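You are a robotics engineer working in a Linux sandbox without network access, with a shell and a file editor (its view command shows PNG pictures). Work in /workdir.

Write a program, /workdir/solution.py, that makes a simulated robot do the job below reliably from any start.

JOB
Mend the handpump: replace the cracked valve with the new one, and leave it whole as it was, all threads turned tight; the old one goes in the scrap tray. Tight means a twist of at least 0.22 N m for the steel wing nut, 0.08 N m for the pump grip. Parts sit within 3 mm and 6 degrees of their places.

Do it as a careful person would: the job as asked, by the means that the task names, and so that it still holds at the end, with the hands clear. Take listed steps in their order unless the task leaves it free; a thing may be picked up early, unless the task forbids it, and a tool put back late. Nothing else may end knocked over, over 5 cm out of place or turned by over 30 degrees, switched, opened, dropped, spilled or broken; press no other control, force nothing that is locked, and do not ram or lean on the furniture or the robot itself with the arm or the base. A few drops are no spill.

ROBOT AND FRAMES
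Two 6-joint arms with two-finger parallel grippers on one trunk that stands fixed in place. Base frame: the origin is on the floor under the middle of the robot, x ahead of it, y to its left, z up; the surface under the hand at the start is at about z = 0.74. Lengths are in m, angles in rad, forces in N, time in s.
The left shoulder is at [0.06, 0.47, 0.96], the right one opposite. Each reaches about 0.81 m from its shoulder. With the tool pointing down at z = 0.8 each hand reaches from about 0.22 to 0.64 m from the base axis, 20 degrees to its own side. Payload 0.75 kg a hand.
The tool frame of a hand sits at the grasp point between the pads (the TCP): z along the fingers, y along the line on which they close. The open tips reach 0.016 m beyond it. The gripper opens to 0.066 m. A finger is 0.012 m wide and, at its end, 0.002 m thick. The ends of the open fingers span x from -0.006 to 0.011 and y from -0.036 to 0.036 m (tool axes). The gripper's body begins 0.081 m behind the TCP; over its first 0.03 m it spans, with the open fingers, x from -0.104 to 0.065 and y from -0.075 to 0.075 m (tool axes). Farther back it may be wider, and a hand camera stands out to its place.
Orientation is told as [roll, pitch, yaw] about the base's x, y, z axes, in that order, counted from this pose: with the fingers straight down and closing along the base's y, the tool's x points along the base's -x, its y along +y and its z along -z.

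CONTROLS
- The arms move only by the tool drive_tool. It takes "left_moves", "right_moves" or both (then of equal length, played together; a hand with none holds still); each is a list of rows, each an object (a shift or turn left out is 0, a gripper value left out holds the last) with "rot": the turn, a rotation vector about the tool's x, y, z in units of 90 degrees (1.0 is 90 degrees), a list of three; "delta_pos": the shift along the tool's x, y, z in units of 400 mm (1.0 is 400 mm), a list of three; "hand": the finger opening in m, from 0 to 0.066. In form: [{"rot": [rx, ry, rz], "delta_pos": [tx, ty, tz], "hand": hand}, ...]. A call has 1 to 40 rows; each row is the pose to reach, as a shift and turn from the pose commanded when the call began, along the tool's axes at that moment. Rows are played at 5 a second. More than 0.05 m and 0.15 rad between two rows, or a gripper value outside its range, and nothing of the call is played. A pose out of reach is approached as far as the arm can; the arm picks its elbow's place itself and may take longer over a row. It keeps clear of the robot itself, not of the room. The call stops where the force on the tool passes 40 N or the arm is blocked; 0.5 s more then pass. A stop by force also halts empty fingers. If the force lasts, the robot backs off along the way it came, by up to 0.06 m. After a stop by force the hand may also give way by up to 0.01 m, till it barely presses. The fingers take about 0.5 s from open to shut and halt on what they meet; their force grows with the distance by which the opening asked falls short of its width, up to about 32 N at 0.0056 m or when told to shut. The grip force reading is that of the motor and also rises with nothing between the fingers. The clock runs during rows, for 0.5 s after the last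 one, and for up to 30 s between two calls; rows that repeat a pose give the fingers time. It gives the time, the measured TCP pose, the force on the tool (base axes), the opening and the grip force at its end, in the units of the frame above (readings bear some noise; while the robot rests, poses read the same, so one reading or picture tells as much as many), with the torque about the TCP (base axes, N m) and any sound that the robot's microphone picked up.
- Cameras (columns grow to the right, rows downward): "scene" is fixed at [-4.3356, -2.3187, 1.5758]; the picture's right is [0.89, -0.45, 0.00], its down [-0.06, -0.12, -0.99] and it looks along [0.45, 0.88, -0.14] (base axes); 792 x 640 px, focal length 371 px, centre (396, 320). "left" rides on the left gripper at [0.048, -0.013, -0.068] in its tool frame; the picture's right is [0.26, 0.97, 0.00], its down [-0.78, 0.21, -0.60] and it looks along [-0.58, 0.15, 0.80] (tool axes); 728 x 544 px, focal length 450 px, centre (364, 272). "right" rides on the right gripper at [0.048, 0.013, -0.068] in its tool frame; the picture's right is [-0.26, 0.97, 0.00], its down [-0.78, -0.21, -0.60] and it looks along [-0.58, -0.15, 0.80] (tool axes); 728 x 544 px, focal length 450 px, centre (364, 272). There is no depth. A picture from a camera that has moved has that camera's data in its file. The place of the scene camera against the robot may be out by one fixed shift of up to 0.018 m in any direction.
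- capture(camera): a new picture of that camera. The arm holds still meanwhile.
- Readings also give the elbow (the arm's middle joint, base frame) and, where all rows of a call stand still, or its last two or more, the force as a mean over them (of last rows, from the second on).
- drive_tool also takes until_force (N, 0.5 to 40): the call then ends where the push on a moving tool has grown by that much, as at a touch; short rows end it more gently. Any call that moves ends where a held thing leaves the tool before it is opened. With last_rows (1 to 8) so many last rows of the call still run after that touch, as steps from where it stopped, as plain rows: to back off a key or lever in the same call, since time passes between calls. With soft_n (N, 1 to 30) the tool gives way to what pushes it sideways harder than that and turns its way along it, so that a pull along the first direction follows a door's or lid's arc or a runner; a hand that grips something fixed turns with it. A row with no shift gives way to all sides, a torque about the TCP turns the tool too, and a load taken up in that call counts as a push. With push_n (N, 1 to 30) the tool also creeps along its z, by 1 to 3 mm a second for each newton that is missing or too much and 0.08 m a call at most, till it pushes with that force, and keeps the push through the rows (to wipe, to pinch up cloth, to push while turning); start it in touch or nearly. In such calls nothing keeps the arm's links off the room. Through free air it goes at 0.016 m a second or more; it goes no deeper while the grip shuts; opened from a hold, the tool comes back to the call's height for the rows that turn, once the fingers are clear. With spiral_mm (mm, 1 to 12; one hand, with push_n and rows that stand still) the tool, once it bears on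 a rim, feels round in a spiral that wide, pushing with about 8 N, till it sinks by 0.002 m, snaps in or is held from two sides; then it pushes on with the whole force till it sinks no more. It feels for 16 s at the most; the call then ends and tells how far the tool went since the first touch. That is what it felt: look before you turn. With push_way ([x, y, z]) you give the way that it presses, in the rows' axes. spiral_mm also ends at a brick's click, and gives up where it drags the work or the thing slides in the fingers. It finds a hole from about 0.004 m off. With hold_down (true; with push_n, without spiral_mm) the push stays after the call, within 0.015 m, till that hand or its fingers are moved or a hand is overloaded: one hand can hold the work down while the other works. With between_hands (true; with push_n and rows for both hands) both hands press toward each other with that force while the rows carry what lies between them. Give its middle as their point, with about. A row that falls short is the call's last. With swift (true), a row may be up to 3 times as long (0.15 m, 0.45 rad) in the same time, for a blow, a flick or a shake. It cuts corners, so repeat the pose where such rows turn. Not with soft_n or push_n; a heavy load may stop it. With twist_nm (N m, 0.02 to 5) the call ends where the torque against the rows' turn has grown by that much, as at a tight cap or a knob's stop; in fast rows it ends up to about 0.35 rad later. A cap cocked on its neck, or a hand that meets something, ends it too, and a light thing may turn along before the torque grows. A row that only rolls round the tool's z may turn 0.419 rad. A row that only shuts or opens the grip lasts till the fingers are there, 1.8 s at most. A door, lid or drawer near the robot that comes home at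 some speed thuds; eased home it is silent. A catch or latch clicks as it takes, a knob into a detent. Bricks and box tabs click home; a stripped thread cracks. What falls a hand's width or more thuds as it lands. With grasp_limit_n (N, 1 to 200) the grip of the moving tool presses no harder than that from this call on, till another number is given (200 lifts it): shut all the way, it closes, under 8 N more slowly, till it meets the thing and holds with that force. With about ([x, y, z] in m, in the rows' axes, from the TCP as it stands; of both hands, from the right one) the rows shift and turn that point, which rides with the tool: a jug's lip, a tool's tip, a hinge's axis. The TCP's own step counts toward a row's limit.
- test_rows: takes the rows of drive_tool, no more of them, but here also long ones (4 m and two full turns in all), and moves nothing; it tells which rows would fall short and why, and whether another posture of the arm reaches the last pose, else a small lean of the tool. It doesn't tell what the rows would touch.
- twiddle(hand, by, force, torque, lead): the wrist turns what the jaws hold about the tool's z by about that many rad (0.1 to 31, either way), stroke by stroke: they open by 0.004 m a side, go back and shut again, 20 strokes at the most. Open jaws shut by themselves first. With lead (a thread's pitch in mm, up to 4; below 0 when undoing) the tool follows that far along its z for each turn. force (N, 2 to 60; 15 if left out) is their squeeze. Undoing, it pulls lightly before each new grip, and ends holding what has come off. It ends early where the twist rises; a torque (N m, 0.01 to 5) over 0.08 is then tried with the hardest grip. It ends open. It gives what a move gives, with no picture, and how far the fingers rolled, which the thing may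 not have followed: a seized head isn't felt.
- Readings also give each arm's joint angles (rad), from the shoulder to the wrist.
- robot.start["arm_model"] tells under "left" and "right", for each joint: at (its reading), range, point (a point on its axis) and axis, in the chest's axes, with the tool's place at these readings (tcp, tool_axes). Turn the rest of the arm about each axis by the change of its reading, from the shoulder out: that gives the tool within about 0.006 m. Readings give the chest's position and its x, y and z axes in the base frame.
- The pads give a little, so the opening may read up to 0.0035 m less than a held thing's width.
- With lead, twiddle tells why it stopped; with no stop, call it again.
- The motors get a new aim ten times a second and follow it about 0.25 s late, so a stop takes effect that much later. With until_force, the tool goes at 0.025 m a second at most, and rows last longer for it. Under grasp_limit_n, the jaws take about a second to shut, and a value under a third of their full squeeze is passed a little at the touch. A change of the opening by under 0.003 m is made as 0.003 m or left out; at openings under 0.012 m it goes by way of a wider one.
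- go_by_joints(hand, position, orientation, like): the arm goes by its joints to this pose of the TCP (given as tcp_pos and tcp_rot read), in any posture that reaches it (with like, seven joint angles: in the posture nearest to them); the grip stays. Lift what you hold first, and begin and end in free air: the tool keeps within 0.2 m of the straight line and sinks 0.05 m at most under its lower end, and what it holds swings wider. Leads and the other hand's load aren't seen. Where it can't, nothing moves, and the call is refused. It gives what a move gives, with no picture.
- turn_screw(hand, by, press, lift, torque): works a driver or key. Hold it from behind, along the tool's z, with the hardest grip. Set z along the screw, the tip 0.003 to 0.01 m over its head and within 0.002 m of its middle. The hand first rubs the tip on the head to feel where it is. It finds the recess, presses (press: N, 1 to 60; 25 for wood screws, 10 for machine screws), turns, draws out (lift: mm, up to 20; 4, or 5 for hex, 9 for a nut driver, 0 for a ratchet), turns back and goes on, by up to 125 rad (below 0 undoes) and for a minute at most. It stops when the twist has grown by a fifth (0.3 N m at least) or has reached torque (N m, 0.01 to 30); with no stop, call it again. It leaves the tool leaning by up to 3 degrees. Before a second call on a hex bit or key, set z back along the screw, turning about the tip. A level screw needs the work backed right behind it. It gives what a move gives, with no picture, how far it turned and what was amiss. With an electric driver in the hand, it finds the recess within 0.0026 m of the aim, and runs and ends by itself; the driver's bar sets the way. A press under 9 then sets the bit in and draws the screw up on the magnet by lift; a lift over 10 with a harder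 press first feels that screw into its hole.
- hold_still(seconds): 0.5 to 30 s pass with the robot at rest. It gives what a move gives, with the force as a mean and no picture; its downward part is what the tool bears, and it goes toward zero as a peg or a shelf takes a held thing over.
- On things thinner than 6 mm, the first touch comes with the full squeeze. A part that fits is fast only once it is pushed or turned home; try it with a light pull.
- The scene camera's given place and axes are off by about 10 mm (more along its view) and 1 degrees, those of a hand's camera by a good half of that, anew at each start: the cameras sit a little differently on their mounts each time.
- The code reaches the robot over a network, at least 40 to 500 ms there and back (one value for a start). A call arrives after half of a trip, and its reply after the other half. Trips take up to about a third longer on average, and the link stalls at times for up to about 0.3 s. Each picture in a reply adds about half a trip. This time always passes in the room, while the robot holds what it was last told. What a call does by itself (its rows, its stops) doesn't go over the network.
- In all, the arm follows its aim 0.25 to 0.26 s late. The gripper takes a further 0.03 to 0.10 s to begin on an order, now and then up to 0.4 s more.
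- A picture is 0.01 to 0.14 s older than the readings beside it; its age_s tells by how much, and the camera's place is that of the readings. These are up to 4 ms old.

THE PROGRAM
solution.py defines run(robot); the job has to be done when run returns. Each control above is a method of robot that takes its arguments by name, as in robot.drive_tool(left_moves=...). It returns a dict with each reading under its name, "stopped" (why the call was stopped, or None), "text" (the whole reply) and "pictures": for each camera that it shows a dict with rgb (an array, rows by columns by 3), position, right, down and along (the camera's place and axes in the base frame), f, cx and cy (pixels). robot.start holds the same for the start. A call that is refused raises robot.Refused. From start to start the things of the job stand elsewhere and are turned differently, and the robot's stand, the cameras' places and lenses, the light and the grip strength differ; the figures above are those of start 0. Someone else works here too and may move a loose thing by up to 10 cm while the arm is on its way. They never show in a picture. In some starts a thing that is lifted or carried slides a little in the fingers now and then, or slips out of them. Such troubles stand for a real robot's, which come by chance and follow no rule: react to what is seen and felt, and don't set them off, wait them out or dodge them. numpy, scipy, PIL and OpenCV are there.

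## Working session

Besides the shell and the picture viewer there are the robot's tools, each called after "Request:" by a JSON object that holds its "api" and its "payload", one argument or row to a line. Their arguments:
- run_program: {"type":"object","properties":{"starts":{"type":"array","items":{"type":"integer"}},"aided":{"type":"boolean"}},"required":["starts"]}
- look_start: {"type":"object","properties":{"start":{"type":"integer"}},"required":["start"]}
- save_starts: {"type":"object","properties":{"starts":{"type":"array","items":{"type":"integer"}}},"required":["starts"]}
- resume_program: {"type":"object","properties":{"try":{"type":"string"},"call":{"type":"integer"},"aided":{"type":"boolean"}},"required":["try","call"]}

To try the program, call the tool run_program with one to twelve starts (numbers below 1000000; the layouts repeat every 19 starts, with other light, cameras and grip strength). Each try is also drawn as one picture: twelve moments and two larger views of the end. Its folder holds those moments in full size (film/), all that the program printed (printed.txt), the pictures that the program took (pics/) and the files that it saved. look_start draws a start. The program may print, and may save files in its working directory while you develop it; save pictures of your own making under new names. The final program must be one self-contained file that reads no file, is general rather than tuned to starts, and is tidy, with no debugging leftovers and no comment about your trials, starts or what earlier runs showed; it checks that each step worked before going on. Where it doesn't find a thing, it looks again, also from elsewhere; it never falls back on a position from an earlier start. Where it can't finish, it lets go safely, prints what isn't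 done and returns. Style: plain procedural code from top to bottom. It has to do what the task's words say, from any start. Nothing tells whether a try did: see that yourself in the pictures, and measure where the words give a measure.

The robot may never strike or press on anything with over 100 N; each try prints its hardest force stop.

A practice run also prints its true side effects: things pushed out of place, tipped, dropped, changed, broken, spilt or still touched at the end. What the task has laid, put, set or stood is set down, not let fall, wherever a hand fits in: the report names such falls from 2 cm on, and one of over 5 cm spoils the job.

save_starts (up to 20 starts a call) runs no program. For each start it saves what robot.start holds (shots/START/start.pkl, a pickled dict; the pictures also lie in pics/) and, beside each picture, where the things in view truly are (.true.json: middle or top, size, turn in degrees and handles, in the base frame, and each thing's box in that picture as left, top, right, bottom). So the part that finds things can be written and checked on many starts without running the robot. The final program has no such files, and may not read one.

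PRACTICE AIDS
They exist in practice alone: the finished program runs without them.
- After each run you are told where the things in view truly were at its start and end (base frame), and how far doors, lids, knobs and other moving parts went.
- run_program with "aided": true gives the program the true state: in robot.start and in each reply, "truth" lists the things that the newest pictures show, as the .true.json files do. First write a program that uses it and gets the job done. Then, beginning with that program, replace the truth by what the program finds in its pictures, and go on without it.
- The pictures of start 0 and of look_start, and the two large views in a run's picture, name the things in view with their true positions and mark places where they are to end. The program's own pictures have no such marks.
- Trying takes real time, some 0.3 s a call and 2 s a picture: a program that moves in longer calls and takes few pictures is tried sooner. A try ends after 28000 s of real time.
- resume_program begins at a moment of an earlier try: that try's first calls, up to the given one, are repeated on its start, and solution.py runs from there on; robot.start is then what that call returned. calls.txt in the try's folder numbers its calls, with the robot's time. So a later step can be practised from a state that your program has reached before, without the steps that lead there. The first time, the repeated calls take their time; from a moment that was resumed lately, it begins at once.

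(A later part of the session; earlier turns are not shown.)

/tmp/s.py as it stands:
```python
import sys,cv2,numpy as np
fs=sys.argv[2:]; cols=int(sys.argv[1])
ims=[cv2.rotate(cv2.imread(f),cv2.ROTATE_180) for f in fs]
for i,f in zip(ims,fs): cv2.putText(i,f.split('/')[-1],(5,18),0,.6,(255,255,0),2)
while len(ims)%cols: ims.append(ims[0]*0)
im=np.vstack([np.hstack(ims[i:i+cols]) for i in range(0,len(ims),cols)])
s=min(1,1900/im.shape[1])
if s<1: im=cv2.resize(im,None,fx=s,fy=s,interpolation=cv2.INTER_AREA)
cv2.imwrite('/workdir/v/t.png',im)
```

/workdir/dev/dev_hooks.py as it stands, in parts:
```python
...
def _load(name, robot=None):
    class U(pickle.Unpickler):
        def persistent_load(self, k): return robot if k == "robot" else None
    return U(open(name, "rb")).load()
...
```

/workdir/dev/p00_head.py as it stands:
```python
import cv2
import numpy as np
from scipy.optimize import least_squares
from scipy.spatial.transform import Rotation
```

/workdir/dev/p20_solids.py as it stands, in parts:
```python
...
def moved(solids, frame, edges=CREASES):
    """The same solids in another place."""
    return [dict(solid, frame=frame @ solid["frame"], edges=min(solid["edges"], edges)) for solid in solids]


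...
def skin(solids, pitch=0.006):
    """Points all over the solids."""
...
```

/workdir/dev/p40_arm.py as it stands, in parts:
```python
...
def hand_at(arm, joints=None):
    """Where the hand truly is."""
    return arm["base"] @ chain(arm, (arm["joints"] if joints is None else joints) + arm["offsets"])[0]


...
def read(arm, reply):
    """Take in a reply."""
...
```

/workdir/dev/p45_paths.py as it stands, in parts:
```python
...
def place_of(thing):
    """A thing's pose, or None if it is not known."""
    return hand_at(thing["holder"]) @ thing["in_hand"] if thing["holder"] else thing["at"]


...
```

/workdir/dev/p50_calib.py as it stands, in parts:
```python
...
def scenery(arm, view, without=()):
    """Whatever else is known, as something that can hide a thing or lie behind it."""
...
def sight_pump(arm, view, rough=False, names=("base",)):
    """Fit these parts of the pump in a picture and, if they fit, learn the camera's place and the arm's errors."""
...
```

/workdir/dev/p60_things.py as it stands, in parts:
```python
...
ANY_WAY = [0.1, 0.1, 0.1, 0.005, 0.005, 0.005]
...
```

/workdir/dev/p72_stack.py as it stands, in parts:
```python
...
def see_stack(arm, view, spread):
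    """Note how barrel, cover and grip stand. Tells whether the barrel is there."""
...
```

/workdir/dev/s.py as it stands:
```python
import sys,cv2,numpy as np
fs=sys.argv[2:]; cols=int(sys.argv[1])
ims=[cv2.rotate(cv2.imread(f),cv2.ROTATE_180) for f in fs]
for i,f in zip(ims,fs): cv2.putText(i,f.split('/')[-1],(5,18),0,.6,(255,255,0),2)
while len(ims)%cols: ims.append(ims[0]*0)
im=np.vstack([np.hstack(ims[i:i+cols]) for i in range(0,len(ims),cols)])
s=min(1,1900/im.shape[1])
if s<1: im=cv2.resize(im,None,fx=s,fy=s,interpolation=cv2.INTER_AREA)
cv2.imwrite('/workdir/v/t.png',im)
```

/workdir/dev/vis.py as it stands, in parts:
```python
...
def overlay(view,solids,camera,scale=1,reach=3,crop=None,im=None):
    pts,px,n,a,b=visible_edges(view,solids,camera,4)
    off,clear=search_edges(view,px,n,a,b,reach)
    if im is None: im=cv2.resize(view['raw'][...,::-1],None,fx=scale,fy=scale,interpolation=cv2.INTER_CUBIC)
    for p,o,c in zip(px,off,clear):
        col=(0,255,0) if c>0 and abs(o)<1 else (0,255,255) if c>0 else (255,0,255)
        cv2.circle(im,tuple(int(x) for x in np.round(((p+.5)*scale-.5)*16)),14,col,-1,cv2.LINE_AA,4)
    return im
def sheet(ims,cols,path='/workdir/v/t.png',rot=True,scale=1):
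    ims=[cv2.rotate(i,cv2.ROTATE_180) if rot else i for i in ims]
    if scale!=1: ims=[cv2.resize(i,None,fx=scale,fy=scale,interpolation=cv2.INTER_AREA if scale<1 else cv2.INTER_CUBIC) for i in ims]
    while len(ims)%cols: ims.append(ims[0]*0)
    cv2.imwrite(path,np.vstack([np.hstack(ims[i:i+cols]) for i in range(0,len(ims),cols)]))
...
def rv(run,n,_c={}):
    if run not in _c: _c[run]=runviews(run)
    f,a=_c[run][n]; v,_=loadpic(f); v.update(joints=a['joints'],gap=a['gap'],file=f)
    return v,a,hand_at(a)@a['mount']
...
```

```bash
cd /workdir/runs/021_start4; grep -v TRUTH log.txt | cut -c1-230; ls pics
```

```text
picture 1 right t=458.5
   . r t=460.2 n=2 p=[-230.95 -731.3   358.06] gap=40.0 F=[ 0.6  0.6 -0.8] T=[ 0.05 -0.01  0.02] lag=[ 0.   -0.42 -0.56 -0.   -0.    0.  ]  
picture 2 right t=460.2
   . r t=461.8 n=2 p=[-230.94 -731.39  358.11] gap=66.0 F=[ 1.5 -0.5 -1.5] T=[0.02 0.01 0.03] lag=[ 0.03 -0.41 -0.56 -0.01 -0.01 -0.04]  
mount 0.8356164383561644 183 [-6.52 -0.95 14.69]
mount 0.55859375 143 [-5.35  1.7   8.15]
mount 0.7325581395348837 189 [-6.66 -0.88 14.48]
   . l t=466.4 n=16 p=[-193.08 -252.8    72.23] gap=27.6 F=[-2.3  3.8  0.7] T=[-0.01 -0.03  0.07] lag=[ 0.3  -0.27 -1.24  0.16  0.27 -0.38]  
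picture 3 left t=466.4
refit new valve 0.86 260 0.08 [-193.14 -251.84    0.16] yaw 0.0 moved [ 0.86 -0.84  0.16] [-0.03 -0.01  0.01]
   . l t=469.0 n=5 p=[-191.53 -256.59   34.18] gap=27.6 F=[-0.6  1.4  1.2] T=[ 0.02  0.03 -0.04] lag=[ 0.27 -0.85 -0.38 -0.06 -0.18  0.11]  
   . l t=470.4 n=4 p=[-191.52 -252.88   27.28] gap=27.6 F=[-1.4 -0.4  0.8] T=[-0.02  0.04 -0.06] lag=[ 0.23 -0.63  0.08  0.03 -0.18  0.29]  
   . l t=471.7 n=2 p=[-191.68 -252.8    26.9 ] gap=12.6 F=[0.9 1.  2.4] T=[ 0.06  0.03 -0.02] lag=[ 0.22 -0.65  0.04  0.03 -0.13  0.28]  
   . l t=473.4 n=5 p=[-192.25 -253.22   55.9 ] gap=12.6 F=[-1.5 -0.7 -1.9] T=[-0.01 -0.04  0.02] lag=[-0.25 -1.86 -1.13  0.07  0.18 -0.26]  
tight route -0.006200364503606989 (0.03, np.float64(0.011353313317101703))
   . l t=480.1 n=24 p=[ 0.86 -1.46 83.83] gap=12.6 F=[-0.2  0.3  0.2] T=[-0.02 -0.02  0.04] lag=[ 0.24 -0.51 -0.09 -0.04 -0.14  0.21]  
picture 4 left t=480.1
sight 0.6 221 off [-0.27 -0.42 -1.  ] 0.44
refit new valve 0.76 202 0.01 [ 0.16 -0.07 55.45] yaw 10.0 moved [ 0.54 -0.32 -0.89] [ 1.7  -2.45 -0.02]
   . l t=482.9 n=4 p=[ 0.78 -1.04 79.79] gap=12.6 F=[-4.1  0.9  0.1] T=[ 0.02 -0.04  0.07] lag=[-0.45 -0.33 -0.95  0.26  0.04 -0.43]  
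   . l t=484.5 n=4 p=[ 2.97 -0.73 75.72] gap=12.6 F=[-2.2  0.3  0.4] T=[0.03 0.05 0.06] lag=[-0.46 -0.62 -0.38  0.28 -0.57 -0.35]  
   . l t=485.8 n=3 p=[ 0.64  0.92 71.85] gap=12.6 F=[ 4.2 -1.6 -1.5] T=[-0.01  0.04 -0.07] lag=[-0.4  -1.92 -0.07  0.33 -0.11  0.19]  
   . l t=487.3 n=4 p=[ 1.07 -1.01 68.43] gap=12.6 F=[-3.8  2.2  0.5] T=[0.03 0.06 0.03] lag=[ 0.25 -0.51 -0.8  -0.11 -0.27  0.07]  
in new valve [-0.54 -1.   40.83]
   . l t=488.8 n=4 p=[ 2.3   0.15 63.82] gap=12.6 F=[ 0.3 -0.1  0.7] T=[-0.03  0.05 -0.02] lag=[ 0.24 -0.36 -0.1   0.09 -0.04  0.07]  
   . l t=490.1 n=2 p=[ 2.08  0.3  63.2 ] gap=27.6 F=[0.1 0.  0.6] T=[-0.03 -0.01 -0.02] lag=[ 0.24 -0.44 -0.1   0.1  -0.05  0.04]  
   . l t=491.8 n=5 p=[  1.31   1.22 108.16] gap=27.6 F=[-0.1  0.4 -2.4] T=[-0.01 -0.03  0.  ] lag=[ 0.28 -1.59 -1.3   0.11  0.41  0.03]  
   . l t=498.0 n=19 p=[-199.19  157.91   78.92] gap=61.6 F=[ 1.  -1.1  1.7] T=[ 0.02  0.05 -0.01] lag=[-0.1   0.08  0.24 -0.04 -0.74 -0.07]  
picture 5 left t=498.0
refit cage 0.86 188 0.07 [-201.83  159.65   -0.11] yaw 51.1 moved [ 0.17 -0.35 -0.11] [ 0.01 -0.05  1.07]
   . l t=500.1 n=5 p=[-198.16  159.85   39.91] gap=61.6 F=[ 1.  -0.5  1.5] T=[0.   0.04 0.03] lag=[-0.19 -0.32  0.22 -0.3   0.01  0.58]  
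   . l t=501.6 n=4 p=[-199.75  159.42   32.36] gap=61.6 F=[-0.3  0.4  1.2] T=[-0.02  0.04 -0.05] lag=[ 0.47 -0.33  0.23 -0.66 -0.23  0.77]  
   . l t=502.9 n=2 p=[-199.71  159.53   32.32] gap=47.1 F=[0.3 1.9 7.4] T=[-0.07  0.09 -0.04] lag=[ 0.18 -0.34  0.23  0.22 -0.22 -0.33]  
   . l t=504.6 n=5 p=[-199.26  158.98   61.58] gap=47.1 F=[-0.4 -0.1 -3.3] T=[-0.02 -0.03 -0.02] lag=[-0.47 -1.23 -0.62  0.17  0.05 -0.6 ]  
tight route -0.005859137364201367 (0.03, np.float64(0.011064053694310141))
   . l t=510.8 n=23 p=[ 2.41 -1.69 88.54] gap=47.1 F=[ 1.5  0.7 -0.4] T=[-0.04  0.02 -0.03] lag=[ 0.31 -0.79  0.19 -0.02 -0.18  0.25]  
picture 6 left t=510.8
sight 0.61 167 off [-0.57 -0.88 -0.26] 0.6
refit cage 0.61 239 0.08 [ 1.83  0.19 54.68] yaw 0.0 moved [ 0.79 -0.23 -0.44] [ 0.66 -1.54 -0.01]
refit cage 0.31 84 0.08 [ 7.42 -5.85 55.69] yaw 1.1 moved [1.27 0.01 0.12] [-3.04  0.65 -0.2 ]
refit cage 0.61 241 0.08 [ 1.64  0.2  54.76] yaw 0.1 moved [ 5.63 -6.37 -1.92] [-10.43 -10.29  -0.17]
   . l t=513.5 n=3 p=[ 1.32 -1.3  83.01] gap=47.1 F=[-4.   1.1 -0.9] T=[ 0.   -0.02  0.05] lag=[-0.4  -0.61 -0.89  0.4   0.24 -0.58]  
   . l t=514.8 n=3 p=[ 0.4  -1.77 80.48] gap=47.1 F=[ 0.7 -0.3  0.6] T=[0.02 0.06 0.02] lag=[-0.41 -0.49 -0.43  0.11  0.26 -0.38]  
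   . l t=515.9 n=2 p=[ 1.27  0.24 78.86] gap=47.1 F=[-3.5  0.9 -0.8] T=[0.   0.06 0.  ] lag=[-0.34 -0.41 -1.34  0.    0.33  0.44]  
   . l t=517.6 n=5 p=[ 1.2  -1.17 73.55] gap=47.1 F=[-0.3  1.9  0.2] T=[-0.02  0.02 -0.01] lag=[ 0.33 -0.55 -0.18  0.13 -0.34  0.08]  
in cage [-0.42 -0.07 40.7 ]
   . l t=518.6 n=2 p=[ 2.11 -1.58 73.29] gap=47.1 F=[ 4.3 -2.  -2.1] T=[-0.01  0.03  0.05] lag=[ 0.35 -1.84 -0.17 -0.28 -0.09 -0.25]  
   . l t=519.8 n=2 p=[ 1.9  -1.53 73.33] gap=62.1 F=[ 3.2 -0.7 -0.8] T=[-0.02 -0.07  0.03] lag=[ 0.34 -1.8  -0.23 -0.28 -0.06 -0.25]  
   . l t=521.5 n=5 p=[  1.72  -1.23 116.66] gap=62.1 F=[ 0.4 -0.3 -1.6] T=[-0.04 -0.04  0.05] lag=[ 0.25 -2.17 -0.66  0.05 -0.15  0.02]  
===== checkpoint 1 t=521.5
tight route -4.6676762680221764e-05 (np.float64(0.010426370416766025), 0.03)
   . l t=526.3 n=17 p=[-64.56 195.94 234.41] gap=66.0 F=[ 3.2  0.4 -0.1] T=[-0.03  0.02  0.03] lag=[-0.28 -1.19 -0.32 -0.08  0.14  0.39]  
picture 7 left t=526.3
refit barrel 0.87 209 0.17 [ 20.65 221.02 -35.02] yaw 21.6 moved [-0.35  0.02 -0.02] [-0.05  0.13  0.42]
refit cover 0.9 151 0.15 [ 16.68 219.01 -35.44] yaw 17.5 moved [-3.97 -2.01 -0.42] [-0.07  0.16 -4.09]
refit grip 0.95 214 0.21 [ 18.46 219.57 -52.67] yaw 19.9 moved [-2.14 -1.43  0.35] [ 0.28 -0.76 -1.73]
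cover miss 0.008215345506083337
   . l t=531.5 n=18 p=[ 34.64 164.17 178.96] gap=61.9 F=[0.1 0.1 1.8] T=[ 0.   -0.01  0.05] lag=[ 0.35 -0.24 -0.42  0.11  0.07 -0.13]  
   . l t=533.8 n=7 p=[ 35.43 164.28 133.43] gap=61.9 F=[0.1 0.9 1. ] T=[ 0.01  0.04 -0.03] lag=[ 0.32 -0.34 -0.36 -0.13  0.27  0.28]  
   . l t=535.0 n=2 p=[ 34.77 164.4  132.3 ] gap=43.7 F=[-0.7  0.5  2.1] T=[ 0.02 -0.13 -0.07] lag=[ 0.3  -0.37 -0.54 -0.02  0.4   0.19]  
   . l t=537.1 n=7 p=[ 42.08 166.03 132.54] gap=43.7 F=[-2.4 -0.5 -0.3] T=[-0.03 -0.1  -0.05] lag=[-0.44 -0.69 -0.86  0.04  0.07  0.38]  
   . l t=538.2 n=2 p=[ 42.27 166.43 132.83] gap=43.7 F=[ 4.4 -0.8 -1.6] T=[ 0.   -0.09 -0.06] lag=[-0.54 -2.04 -0.12 -0.42 -0.12  0.27]  
   . l t=539.3 n=2 p=[ 41.72 166.89 132.52] gap=43.7 F=[ 5.2 -1.2 -1. ] T=[0.03 0.06 0.12] lag=[-0.62 -1.97 -0.28 -0.47 -0.04 -0.25]  
   . l t=540.5 n=2 p=[ 41.73 171.01 133.21] gap=61.6 F=[ 3.8  0.7 -1.1] T=[-0.03  0.01  0.07] lag=[-0.19 -1.87 -0.32 -0.27 -0.02  0.12]  
   . l t=542.2 n=5 p=[ 42.33 168.   176.85] gap=61.6 F=[ 0.1  0.9 -1.8] T=[ 0.01 -0.05 -0.06] lag=[ 0.36 -1.95 -0.9   0.15  0.12  0.11]  
   . l t=548.3 n=24 p=[-42.11 157.18 235.58] gap=65.7 F=[4.4 0.4 1.3] T=[ 0.01  0.03 -0.06] lag=[ 0.16 -1.13 -0.3  -0.02  0.04  0.27]  
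picture 8 left t=548.3
refit barrel 0.96 204 0.08 [ 20.2  220.01 -35.21] yaw 22.5 moved [-0.44 -1.01 -0.19] [-0.05  0.17  0.9 ]
refit cover 0.91 164 0.11 [ 19.59 219.55 -35.99] yaw 21.7 moved [-0.61 -0.46 -0.78] [-0.08  0.12 -0.87]
refit grip 0.97 208 0.16 [ 18.73 218.93 -53.27] yaw 24.0 moved [ 0.74  0.42 -0.41] [-0.3   0.67  3.24]
cover miss 0.001466365450537108
   . l t=554.7 n=24 p=[ 43.05 163.45 180.53] gap=61.6 F=[ 0.3 -0.1  1. ] T=[0.05 0.03 0.01] lag=[ 0.07 -0.39  0.22 -0.05 -0.46 -0.05]  
   . l t=557.1 n=8 p=[ 42.33 166.49 133.52] gap=61.6 F=[ 0.9 -1.8  0.4] T=[-0.02  0.06 -0.01] lag=[-0.27 -0.42 -0.11 -0.12 -0.18  0.25]  
   . l t=558.4 n=2 p=[ 41.43 167.39 132.39] gap=43.7 F=[-2.3 -0.9  1.4] T=[ 0.01 -0.22 -0.13] lag=[-0.22 -0.43 -0.34  0.02 -0.07  0.2 ]  
   . l t=559.8 n=3 p=[ 41.65 167.68 132.63] gap=43.7 F=[-2.7 -0.1 -2. ] T=[ 0.11 -0.08 -0.13] lag=[-0.31 -0.51 -1.24  0.11  0.33  0.6 ]  
   . l t=560.9 n=2 p=[ 41.95 167.86 132.35] gap=43.7 F=[-4.5 -1.  -1.7] T=[-0.02 -0.12 -0.06] lag=[-0.3  -0.6  -1.36 -0.31  0.32  0.62]  
   . l t=562.1 n=2 p=[ 43.24 168.7  133.06] gap=43.7 F=[ 0.8  0.2 -5.2] T=[-0.2  -0.04 -0.01] lag=[-0.28 -1.95 -1.32 -0.18  0.17  0.06]  
   . l t=563.4 n=2 p=[ 45.07 169.59 137.43] gap=61.6 F=[-0.7  0.2 -1.8] T=[-0.04 -0.03 -0.05] lag=[-0.28 -1.47 -1.24  0.1   0.37  0.04]  
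   . l t=565.1 n=5 p=[ 41.99 168.18 177.37] gap=61.6 F=[ 0.4 -0.5 -2. ] T=[ 0.03 -0.03  0.02] lag=[-0.26 -1.58 -1.5   0.12  0.66 -0.36]  
   . l t=568.9 n=12 p=[-65.38 238.17 234.69] gap=65.7 F=[ 3.4  0.9 -0.2] T=[ 0.02  0.03 -0.04] lag=[-0.52 -1.42  0.05  0.26 -0.19  0.4 ]  
picture 9 left t=568.9
refit barrel 0.98 200 0.11 [ 20.72 220.85 -35.27] yaw 22.8 moved [ 0.52  0.85 -0.06] [-0.06 -0.03  0.32]
refit cover 0.94 180 0.13 [ 20.79 220.99 -35.35] yaw 23.0 moved [ 0.07  0.14 -0.08] [0.06 0.02 0.11]
refit grip 0.91 197 0.15 [ 19.47 220.2  -52.77] yaw 24.5 moved [0.21 0.45 0.55] [-0.06  0.12  0.1 ]
cover miss 0.0002712564892962662
   . r t=576.2 n=25 p=[-137.12 -177.99  188.23] gap=66.0 F=[-2.7 -4.6 -0.2] T=[-0.05 -0.01  0.04] lag=[ 0.21 -0.35 -1.55  0.36 -0.08 -0.33]  
picture 10 right t=576.2
sight 0.69 277 off [ 0.85 13.42  3.29] 2.18
   . l t=582.8 n=24 p=[-46.99 324.77  78.32] gap=65.7 F=[-0.8 -2.   1.4] T=[-0.06 -0.03  0.  ] lag=[-0.4  -0.17 -0.91  0.17  0.13 -0.18]  
   . l t=584.9 n=7 p=[ -8.71 266.87  64.02] gap=65.7 F=[-0.3  1.3  1.3] T=[-0.07  0.03 -0.05] lag=[ 0.29 -0.47  0.12  0.36  0.   -0.19]  
   . l t=587.8 n=11 p=[ 16.03 224.52  60.01] gap=65.7 F=[-1.3 -0.2  1.4] T=[ 0.03 -0.05 -0.1 ] lag=[ 0.41 -0.45 -0.42  0.35 -0.04  0.7 ]  
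   . l t=589.6 n=2 p=[ 16.77 224.41  59.98] gap=56.7 F=[-1.4  1.4  2.3] T=[ 0.21 -0.07  0.03] lag=[ 0.34 -0.5  -0.35  0.21  0.    0.59]  
   . l t=591.5 n=6 p=[ 16.13 224.08  81.  ] gap=56.7 F=[  2.9   1.5 -10.9] T=[ 0.12 -0.03  0.1 ] lag=[ 0.25 -2.58 -0.37  0.81  1.41  0.34]  
   . l t=595.8 n=18 p=[ 16.12 223.93 247.99] gap=56.7 F=[-0.3  0.  -9.7] T=[ 0.05 -0.06 -0.02] lag=[ 0.23 -2.61 -1.13  1.31  0.83  0.2 ]  
   . l t=604.6 n=40 p=[ -3.92  21.13 246.11] gap=56.7 F=[-4.3  0.5 -7.6] T=[ 0.07 -0.02 -0.13] lag=[ 0.39 -0.75 -1.75  1.44  0.57  0.65]  
   . l t=606.5 n=6 p=[ -4.18   5.28 245.98] gap=56.7 F=[-4.3 -1.  -6.9] T=[ 0.1  -0.06 -0.05] lag=[ 0.37 -0.93 -1.54  1.38  0.57  0.67]  
   . l t=609.6 n=12 p=[ -5.68   4.22 166.09] gap=56.7 F=[ 0.8  0.3 -5.7] T=[ 0.01  0.01 -0.06] lag=[ 0.26 -0.61 -0.84  1.2   0.73  0.21]  
picture 11 right t=576.2
sight 0.71 267 off [0.4  0.45 0.08] 0.12
refit barrel 0.82 217 0.06 [-4.55 -1.74 71.06] yaw -0.4 moved [-2.49 -1.62  0.2 ] [ 0.04 -0.74  0.11]
refit cover 0.92 108 0.0 [-3.93 -1.29 71.27] yaw -0.8 moved [0.51 0.35 0.29] [ 0.05  0.15 -0.48]
refit grip 0.72 98 0.25 [-2.66 -0.32 53.25] yaw 1.1 moved [ 2.82  1.42 -0.27] [-0.01 -0.05 -0.14]
stack [-4.55 -1.74 71.06] [ 0.29 -1.27 -0.41] 0.0014484670963507257
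   . l t=613.0 n=8 p=[  1.54   6.21 154.32] gap=56.7 F=[-3.5 -1.1 -5.7] T=[ 0.14 -0.02  0.  ] lag=[-0.39 -0.75 -1.45  1.2   1.08  0.33]  
picture 12 right t=576.2
sight 0.7 263 off [-0.1  -0.24 -0.17] 0.08
refit barrel 0.81 193 0.05 [-0.36 -0.44 59.53] yaw 0.4 moved [-0.01 -0.18  0.19] [ 0.03 -0.22  0.26]
refit cover 0.92 111 0.0 [ 0.97  0.97 59.94] yaw -0.1 moved [0.71 0.94 0.22] [ 0.04  0.14 -0.15]
refit grip 0.73 100 0.27 [ 0.16 -0.01 41.89] yaw 1.6 moved [ 1.94  0.54 -0.13] [ 0.01  0.11 -0.44]
stack [-0.36 -0.44 59.53] [0.01 0.37 0.43] 0.002915392731900157
   . l t=615.5 n=5 p=[  1.19   7.06 147.82] gap=56.7 F=[-3.5 -0.6 -4.5] T=[0.05 0.   0.1 ] lag=[-0.34 -0.76 -1.26  1.22  1.01 -0.57]  
picture 13 right t=576.2
sight 0.72 270 off [-0.33  0.12 -0.53] 0.13
refit barrel 0.78 188 0.05 [-0.28  0.75 52.95] yaw -0.8 moved [-0.13  0.07 -0.05] [ 0.13  0.18 -0.55]
refit cover 0.89 117 0.0 [ 0.53  2.73 53.05] yaw -1.2 moved [-0.55  0.6  -0.33] [0.09 0.1  0.11]
refit grip 0.84 116 0.22 [ 0.63  1.75 35.21] yaw 0.8 moved [ 2.28  1.   -0.23] [-0.02 -0.03 -0.01]
stack [-0.28  0.75 52.95] [ 0.29  0.16 -0.8 ] 0.0027008857366521816
   . l t=617.7 n=3 p=[  2.14   6.92 143.92] gap=56.7 F=[ 0.   0.3 -5.8] T=[-0.04 -0.01 -0.07] lag=[ 0.3  -1.02 -0.24  1.35  0.52 -0.28]  
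picture 14 right t=576.2
sight 0.71 268 off [-0.07 -0.14 -0.69] 0.17
refit barrel 0.82 206 0.05 [ 1.06 -0.3  49.26] yaw -0.1 moved [-0.41  0.04  0.15] [-0.05  0.02 -0.04]
refit cover 0.93 126 0.0 [ 2.19  2.4  49.33] yaw 0.4 moved [ 0.34  0.72 -0.01] [0.01 0.06 0.88]
refit grip 0.84 118 0.22 [ 2.37  1.39 31.92] yaw 1.2 moved [0.28 0.87 0.4 ] [-0.01  0.11 -0.38]
stack [ 1.06 -0.3  49.26] [-0.33 -0.25 -0.07] 0.0035633172288675866
   . l t=620.6 n=6 p=[  2.03   6.04 138.6 ] gap=56.7 F=[-0.8  0.8 -2. ] T=[-0.12 -0.02 -0.06] lag=[ 0.23 -0.57 -0.29  1.09  0.39 -0.26]  
picture 15 right t=576.2
sight 0.74 262 off [-0.13 -0.06 -0.43] 0.08
refit barrel 0.81 214 0.04 [ 1.35 -1.61 44.13] yaw 0.1 moved [ 0.11 -0.6   0.21] [-0.27 -0.21  0.02]
refit cover 0.9 131 0.0 [ 2.63  1.19 44.04] yaw 1.4 moved [ 0.16  0.09 -0.17] [-0.26  0.08  0.84]
refit grip 0.78 108 0.23 [ 3.46  1.68 26.89] yaw 1.3 moved [0.69 1.64 0.09] [-0.02  0.07  0.02]
315_left.json
315_left.png
317_left.json
317_left.png
319_right.json
319_right.png
321_right.json
321_right.png
323_right.json
323_right.png
326_left.json
326_left.png
333_left.json
333_left.png
342_left.json
342_left.png
349_left.json
349_left.png
358_left.json
358_left.png
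369_left.json
369_left.png
380_left.json
380_left.png
382_right.json
382_right.png
393_right.json
393_right.png
395_right.json
395_right.png
397_right.json
397_right.png
399_right.json
399_right.png
401_right.json
401_right.png
```

View /workdir/runs/021_start4/film.png

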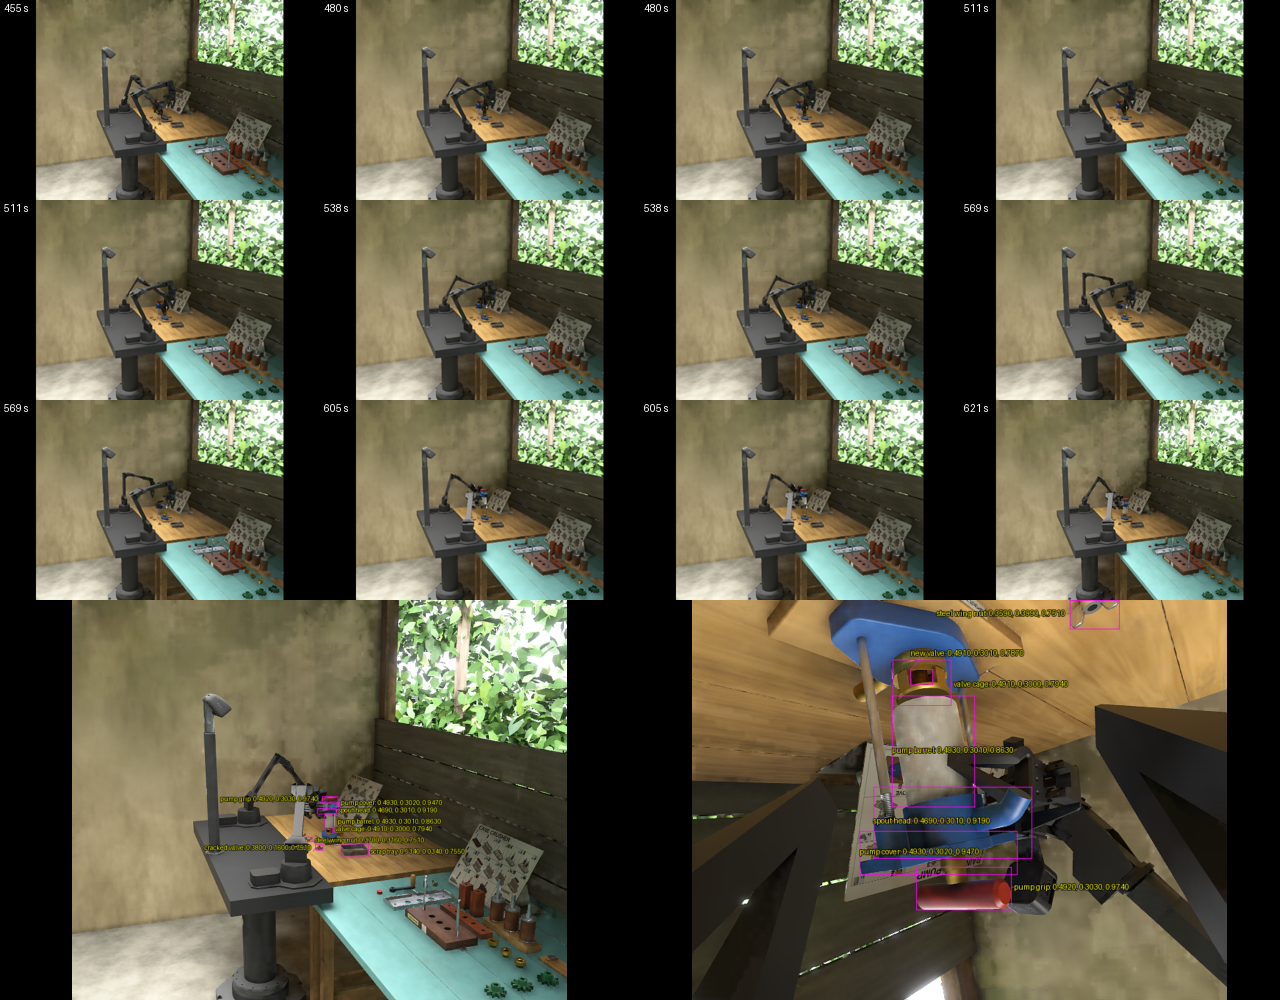

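```bash
cd /workdir/runs/021_start4; grep -n "picture\|TRUTH.*\(barrel\|head\|cover\|grip\|cage\|new valve\)\|^stack" log.txt | tail -75 | cut -c1-200; tail -22 calls.txt | cut -c1-200; cd pics; python /workdir/dev/s.py 2 382_right.png 393_right.png 399_right.png 401_right.png
```

```text
70:      TRUTH pump cover [0.508, 0.519, 0.868] yaw -73.0 tilt 0 [0.858, 0.879]
73:      TRUTH pump grip [0.507, 0.518, 0.896] yaw -70.0 tilt 2 [0.878, 0.914]
82:picture 6 left t=510.8
83:      TRUTH new valve [0.491, 0.301, 0.787] yaw 78.0 tilt 0 [0.775, 0.798]
84:      TRUTH valve cage [0.491, 0.3, 0.81] yaw -91.0 tilt 0 [0.795, 0.824]
85:      TRUTH pump barrel [0.511, 0.521, 0.785] yaw -70.0 tilt 0 [0.74, 0.83]
86:      TRUTH spout head [0.49, 0.512, 0.84] yaw -68.0 tilt 0 [0.823, 0.858]
87:      TRUTH pump cover [0.508, 0.519, 0.868] yaw -73.0 tilt 0 [0.858, 0.879]
90:      TRUTH pump grip [0.507, 0.518, 0.896] yaw -70.0 tilt 2 [0.878, 0.914]
108:picture 7 left t=526.3
109:      TRUTH new valve [0.491, 0.301, 0.787] yaw 78.0 tilt 0 [0.775, 0.798]
110:      TRUTH valve cage [0.491, 0.3, 0.794] yaw -91.0 tilt 0 [0.78, 0.809]
111:      TRUTH pump barrel [0.511, 0.521, 0.785] yaw -70.0 tilt 0 [0.74, 0.83]
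112:      TRUTH spout head [0.49, 0.512, 0.84] yaw -68.0 tilt 0 [0.823, 0.858]
113:      TRUTH pump cover [0.508, 0.519, 0.868] yaw -73.0 tilt 0 [0.858, 0.879]
116:      TRUTH pump grip [0.507, 0.518, 0.896] yaw -70.0 tilt 2 [0.878, 0.914]
132:picture 8 left t=548.3
133:      TRUTH new valve [0.491, 0.301, 0.787] yaw 78.0 tilt 0 [0.775, 0.798]
134:      TRUTH pump barrel [0.511, 0.52, 0.785] yaw -69.0 tilt 0 [0.74, 0.83]
135:      TRUTH spout head [0.491, 0.512, 0.84] yaw -68.0 tilt 0 [0.823, 0.858]
136:      TRUTH pump cover [0.511, 0.52, 0.868] yaw -69.0 tilt 0 [0.858, 0.879]
139:      TRUTH pump grip [0.511, 0.52, 0.895] yaw -66.0 tilt 0 [0.879, 0.912]
155:picture 9 left t=568.9
156:      TRUTH new valve [0.491, 0.301, 0.787] yaw 78.0 tilt 0 [0.775, 0.798]
157:      TRUTH valve cage [0.491, 0.3, 0.794] yaw -91.0 tilt 0 [0.78, 0.809]
158:      TRUTH pump barrel [0.511, 0.52, 0.785] yaw -69.0 tilt 0 [0.74, 0.83]
159:      TRUTH spout head [0.491, 0.512, 0.84] yaw -67.0 tilt 0 [0.823, 0.858]
160:      TRUTH pump cover [0.512, 0.521, 0.868] yaw -67.0 tilt 0 [0.858, 0.879]
163:      TRUTH pump grip [0.512, 0.52, 0.895] yaw -65.0 tilt 0 [0.879, 0.912]
171:picture 10 right t=576.2
172:      TRUTH new valve [0.491, 0.301, 0.787] yaw 78.0 tilt 0 [0.775, 0.798]
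173:      TRUTH valve cage [0.491, 0.3, 0.794] yaw -91.0 tilt 0 [0.78, 0.809]
174:      TRUTH pump barrel [0.511, 0.52, 0.785] yaw -69.0 tilt 0 [0.74, 0.83]
175:      TRUTH spout head [0.491, 0.512, 0.84] yaw -67.0 tilt 0 [0.823, 0.858]
176:      TRUTH pump cover [0.512, 0.521, 0.868] yaw -67.0 tilt 0 [0.858, 0.879]
179:      TRUTH pump grip [0.512, 0.52, 0.895] yaw -65.0 tilt 0 [0.879, 0.912]
193:picture 11 right t=576.2
194:      TRUTH new valve [0.491, 0.301, 0.787] yaw 78.0 tilt 0 [0.775, 0.798]
195:      TRUTH valve cage [0.491, 0.3, 0.794] yaw -91.0 tilt 0 [0.78, 0.809]
196:      TRUTH pump barrel [0.485, 0.299, 0.89] yaw -92.0 tilt 1 [0.845, 0.936]
197:      TRUTH spout head [0.462, 0.299, 0.946] yaw -91.0 tilt 1 [0.927, 0.964]
198:      TRUTH pump cover [0.485, 0.299, 0.974] yaw -91.0 tilt 1 [0.963, 0.985]
201:      TRUTH pump grip [0.484, 0.299, 1.001] yaw -88.0 tilt 1 [0.984, 1.018]
208:stack [-4.55 -1.74 71.06] [ 0.29 -1.27 -0.41] 0.0014484670963507257
210:picture 12 right t=576.2
211:      TRUTH new valve [0.491, 0.301, 0.787] yaw 78.0 tilt 0 [0.775, 0.798]
212:      TRUTH valve cage [0.491, 0.3, 0.794] yaw -91.0 tilt 0 [0.78, 0.809]
213:      TRUTH pump barrel [0.492, 0.301, 0.879] yaw -91.0 tilt 1 [0.833, 0.924]
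214:      TRUTH spout head [0.47, 0.301, 0.935] yaw -90.0 tilt 1 [0.916, 0.953]
215:      TRUTH pump cover [0.494, 0.301, 0.962] yaw -90.0 tilt 1 [0.951, 0.973]
218:      TRUTH pump grip [0.494, 0.301, 0.989] yaw -88.0 tilt 1 [0.972, 1.006]
225:stack [-0.36 -0.44 59.53] [0.01 0.37 0.43] 0.002915392731900157
227:picture 13 right t=576.2
228:      TRUTH new valve [0.491, 0.301, 0.787] yaw 78.0 tilt 0 [0.775, 0.798]
229:      TRUTH valve cage [0.491, 0.3, 0.794] yaw -91.0 tilt 0 [0.78, 0.809]
230:      TRUTH pump barrel [0.492, 0.302, 0.872] yaw -92.0 tilt 1 [0.827, 0.917]
231:      TRUTH spout head [0.47, 0.302, 0.928] yaw -91.0 tilt 1 [0.91, 0.946]
232:      TRUTH pump cover [0.494, 0.302, 0.956] yaw -91.0 tilt 1 [0.945, 0.967]
235:      TRUTH pump grip [0.494, 0.302, 0.983] yaw -88.0 tilt 1 [0.965, 1.0]
242:stack [-0.28  0.75 52.95] [ 0.29  0.16 -0.8 ] 0.0027008857366521816
244:picture 14 right t=576.2
245:      TRUTH new valve [0.491, 0.301, 0.787] yaw 78.0 tilt 0 [0.775, 0.798]
246:      TRUTH valve cage [0.491, 0.3, 0.794] yaw -91.0 tilt 0 [0.78, 0.809]
247:      TRUTH pump barrel [0.493, 0.302, 0.868] yaw -91.0 tilt 1 [0.823, 0.914]
248:      TRUTH spout head [0.47, 0.302, 0.924] yaw -90.0 tilt 1 [0.906, 0.943]
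249:      TRUTH pump cover [0.494, 0.303, 0.952] yaw -90.0 tilt 1 [0.94, 0.963]
252:      TRUTH pump grip [0.494, 0.303, 0.979] yaw -88.0 tilt 1 [0.962, 0.996]
259:stack [ 1.06 -0.3  49.26] [-0.33 -0.25 -0.07] 0.0035633172288675866
261:picture 15 right t=576.2
262:      TRUTH new valve [0.491, 0.301, 0.787] yaw 78.0 tilt 0 [0.775, 0.798]
263:      TRUTH valve cage [0.491, 0.3, 0.794] yaw -91.0 tilt 0 [0.78, 0.809]
264:      TRUTH pump barrel [0.493, 0.301, 0.863] yaw -91.0 tilt 1 [0.818, 0.909]
265:      TRUTH spout head [0.469, 0.301, 0.919] yaw -89.0 tilt 1 [0.9, 0.937]
266:      TRUTH pump cover [0.493, 0.302, 0.947] yaw -89.0 tilt 1 [0.935, 0.958]
269:      TRUTH pump grip [0.492, 0.303, 0.974] yaw -87.0 tilt 1 [0.957, 0.99]
322 568.9 s drive_tool
323 569.1 s capture
324 576.2 s drive_tool
325 576.4 s capture
326 582.8 s drive_tool
327 584.9 s drive_tool
328 587.8 s drive_tool
329 589.6 s drive_tool
330 591.5 s drive_tool
331 595.8 s drive_tool
332 604.6 s drive_tool
333 606.5 s drive_tool
334 609.6 s drive_tool
335 609.7 s capture
336 613.0 s drive_tool
337 613.1 s capture
338 615.5 s drive_tool
339 615.7 s capture
340 617.7 s drive_tool
341 617.9 s capture
342 620.6 s drive_tool
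343 620.8 s capture
```

View /workdir/v/t.png

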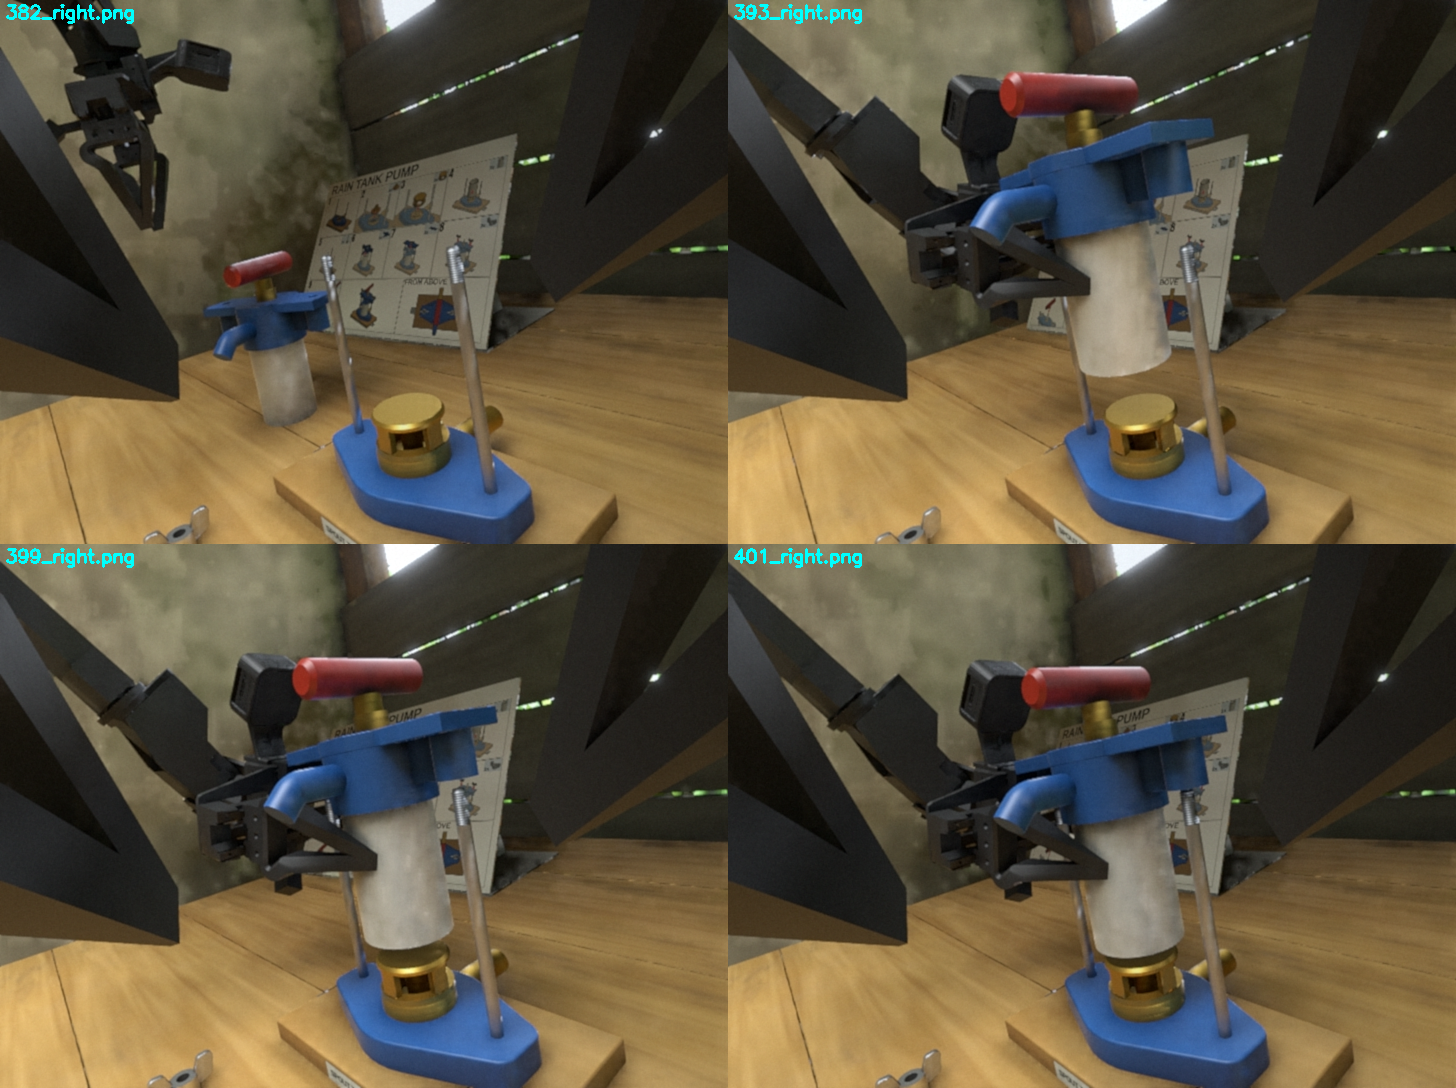

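```bash
cd /workdir/dev; cat vis.py; cat ba.py | head -80
```

```text
import json,os,glob
here=os.path.dirname(os.path.abspath(__file__))
for f in ['p00_head.py','p10_math.py','p20_solids.py','p25_parts.py','p30_fit.py','p40_arm.py','p45_paths.py','p50_calib.py']+sorted(os.path.basename(f) for f in glob.glob(here+'/p[67]*.py')):
    exec(compile(open(os.path.join(here,f)).read(),f,'exec'))
np.set_printoptions(precision=4, suppress=True, linewidth=170)
def loadpic(path):
    c=json.load(open(path.replace('.png','.json'))); c['rgb']=cv2.imread(path)[...,::-1].copy()
    v=prepare(c); v['raw']=c['rgb']
    A=np.array([c['right'],c['down'],c['along']]).T
    u,_,w=np.linalg.svd(A)
    return v,pose(c['position'],u@w)
def overlay(view,solids,camera,scale=1,reach=3,crop=None,im=None):
    pts,px,n,a,b=visible_edges(view,solids,camera,4)
    off,clear=search_edges(view,px,n,a,b,reach)
    if im is None: im=cv2.resize(view['raw'][...,::-1],None,fx=scale,fy=scale,interpolation=cv2.INTER_CUBIC)
    for p,o,c in zip(px,off,clear):
        col=(0,255,0) if c>0 and abs(o)<1 else (0,255,255) if c>0 else (255,0,255)
        cv2.circle(im,tuple(int(x) for x in np.round(((p+.5)*scale-.5)*16)),14,col,-1,cv2.LINE_AA,4)
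    return im
def sheet(ims,cols,path='/workdir/v/t.png',rot=True,scale=1):
    ims=[cv2.rotate(i,cv2.ROTATE_180) if rot else i for i in ims]
    if scale!=1: ims=[cv2.resize(i,None,fx=scale,fy=scale,interpolation=cv2.INTER_AREA if scale<1 else cv2.INTER_CUBIC) for i in ims]
    while len(ims)%cols: ims.append(ims[0]*0)
    cv2.imwrite(path,np.vstack([np.hstack(ims[i:i+cols]) for i in range(0,len(ims),cols)]))
import pickle,glob
def runviews(run):
    """views of a run: dict n -> (view, arm dict, camera in pump frame)"""
    d='/workdir/runs/'+run
    pk=sorted(glob.glob(d+'/view*.pkl')); out={}
    arms=[pickle.load(open(p,'rb')) for p in pk]
    pics=sorted(glob.glob(d+'/pics/*_left.png')+glob.glob(d+'/pics/*_right.png'),key=lambda f:int(os.path.basename(f).split('_')[0]))[-len(pk):]
    for i,(a,f) in enumerate(zip(arms,pics)):
        out[i+1]=(f,a)
    return out
def rv(run,n,_c={}):
    if run not in _c: _c[run]=runviews(run)
    f,a=_c[run][n]; v,_=loadpic(f); v.update(joints=a['joints'],gap=a['gap'],file=f)
    return v,a,hand_at(a)@a['mount']
def note(*a): pass
def trace(*a): pass
def keep(*a): pass
from vis import *
from scipy.spatial import cKDTree
def allpts(S,eye,view,spacing):
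    return np.vstack([outline_points(s,eye,spacing*max(np.linalg.norm(s['frame'][:3,3]-eye),.05)/view['f'])[0] for s in S if s['edges']])
def bundle(build,d,keys,items,groups=None,reaches=(6,4,3,3),spread=None,sig=None,intr=False,spacing=5,verbose=True):
    """items: dicts with view, cam (in model frame), arg; groups: items with the same group share a camera correction"""
    groups=list(range(len(items))) if groups is None else groups
    ng=max(groups)+1; nk=len(keys)+(4 if intr else 0); ki=np.zeros(4)
    acc=np.zeros((ng,6)); d0=dict(d)
    for reach in reaches:
        rows=[]
        for it,g in zip(items,groups):
            v,c=it['view'],it['cam']; eye=c[:3,3]; S=build(d,it.get('arg'))
            P,px,n,a,b=visible_edges(v,S,c,spacing)
            if len(P)<10: continue
            off,clear=search_edges(v,px,n,a,b,reach)
            A=allpts(S,eye,v,spacing); idx=cKDTree(A).query(P)[1]
            J=np.zeros((len(P),nk+6))
            for k,key in enumerate(keys):
                for e in (1e-7,-1e-7):
                    B=allpts(build(dict(d,**{key:d[key]+e}),it.get('arg')),eye,v,spacing)
                    if B.shape==A.shape:
                        J[:,k]=((project(v,c,B[idx])-px)*n).sum(1)/e; break
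            if intr:
                r=px-v['centre']; J[:,nk-4]=(r*n).sum(1); J[:,nk-3]=(r*n).sum(1)*(r*r).sum(1)/v['f']**2; J[:,nk-2:nk]=n*100
            for k in range(6):
                e=np.zeros(6); e[k]=1e-6
                J[:,nk+k]=((project(v,c@pose(e[3:],turn(e[:3])),P)-px)*n).sum(1)/1e-6
            rows.append((g,J,off,clear))
        x=np.zeros(nk+6*ng)
        for w in (reach,reach*.6,max(reach*.35,.7),max(reach*.2,.6)):
            H=np.zeros((len(x),len(x))); b=np.zeros(len(x)); res=[]
            for g,J,off,clear in rows:
                ix=np.r_[np.arange(nk),nk+6*g+np.arange(6)]
                r=off-J@x[ix]; W=clear/(1+(r/w)**2)**2
                H[np.ix_(ix,ix)]+=(J.T*W)@J; b[ix]+=J.T@(W*off); res.append(r[clear>0])
            pr=np.r_[[1/(sig or {}).get(k,.005)**2 for k in keys],[1/.02**2]*(nk-len(keys)),np.tile(1/np.array(spread or [.1]*3+[.02]*3)**2,ng)]
            x0=np.r_[[d0[k]-d[k] for k in keys],np.zeros(nk-len(keys)),-acc.ravel()]
            x=np.linalg.solve(H+np.diag(pr),b+pr*x0)
        for k,key in enumerate(keys): d[key]+=x[k]
        X=x[nk:].reshape(ng,6); acc+=X
        for it,g in zip(items,groups): it['cam']=it['cam']@pose(X[g,3:],turn(X[g,:3]))
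        res=np.concatenate(res)
        if verbose: print(reach,'n',len(res),'median',np.median(np.abs(res)).round(3),'in1',(np.abs(res)<1).mean().round(3), 'intr',x[len(keys):nk] if intr else '')
    sd=np.sqrt(np.diag(np.linalg.inv(H+np.diag(pr))))
    if verbose: print(', '.join(f'{k}={d[k]:.5f}({sd[i]*1e3:.2f})' for i,k in enumerate(keys)))
    return d,acc
def mount(side):
    s=1 if side=='left' else -1
    A=np.array([[.26*s,.97,0],[-.78,.21*s,-.6],[-.58,.15*s,.8]]).T
    u,_,w=np.linalg.svd(A); return pose([.048,-.013*s,-.068],u@w)
```

```bash
cd /workdir/dev; python - <<'E'
import re
s=open('vis.py').read()
s=s.replace("arms=[pickle.load(open(p,'rb')) for p in pk]","arms=[_load(p) for p in pk]")
s=s.replace("def runviews(run):","""def _load(name):
    class U(pickle.Unpickler):
        def persistent_load(self,k): return None
    a=U(open(name,'rb')).load()
    for t in a.get('things',{}).values():
        if isinstance(t,dict) and t.get('skin',0) is None: t['skin']=_skin(t['solids'])
    return a
_sk={}
def _skin(s):
    k=pickle.dumps(s)
    if k not in _sk: _sk[k]=skin(s)
    return _sk[k]
def runviews(run):""")
s=s.replace("v.update(joints=a['joints'],gap=a['gap'],file=f)","v.update(joints=a['joints'],gap=a['gap'],file=f,camera=hand_at(a)@a['mount'])")
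open('vis.py','w').write(s)
E
cat > m9.py <<'E'
from vis import *
ims=[]
for n in (12,15):
    v,a,c=rv('021_start4',n)
    sight_pump(a,v,names=('base','cage')); see_stack(a,v,ANY_WAY)
    T=a['things']
    S=sum((moved(T[k]['solids'],place_of(T[k])) for k in ('base','cage','barrel','cover','grip')),[])+scenery(a,v,('base','cage','barrel','cover','grip'))
    im=overlay(v,S,v['camera'],2.5)
    ims.append(im[30:1200,420:1320])
    print(v['camera'][:3,3],v['camera'][:3,2])
sheet(ims,2)
E
python m9.py
```

```text
[-0.1803 -0.2139  0.1966] [ 0.6008  0.7903 -0.1204]
[-0.1806 -0.2137  0.1957] [ 0.6006  0.7906 -0.1194]
```

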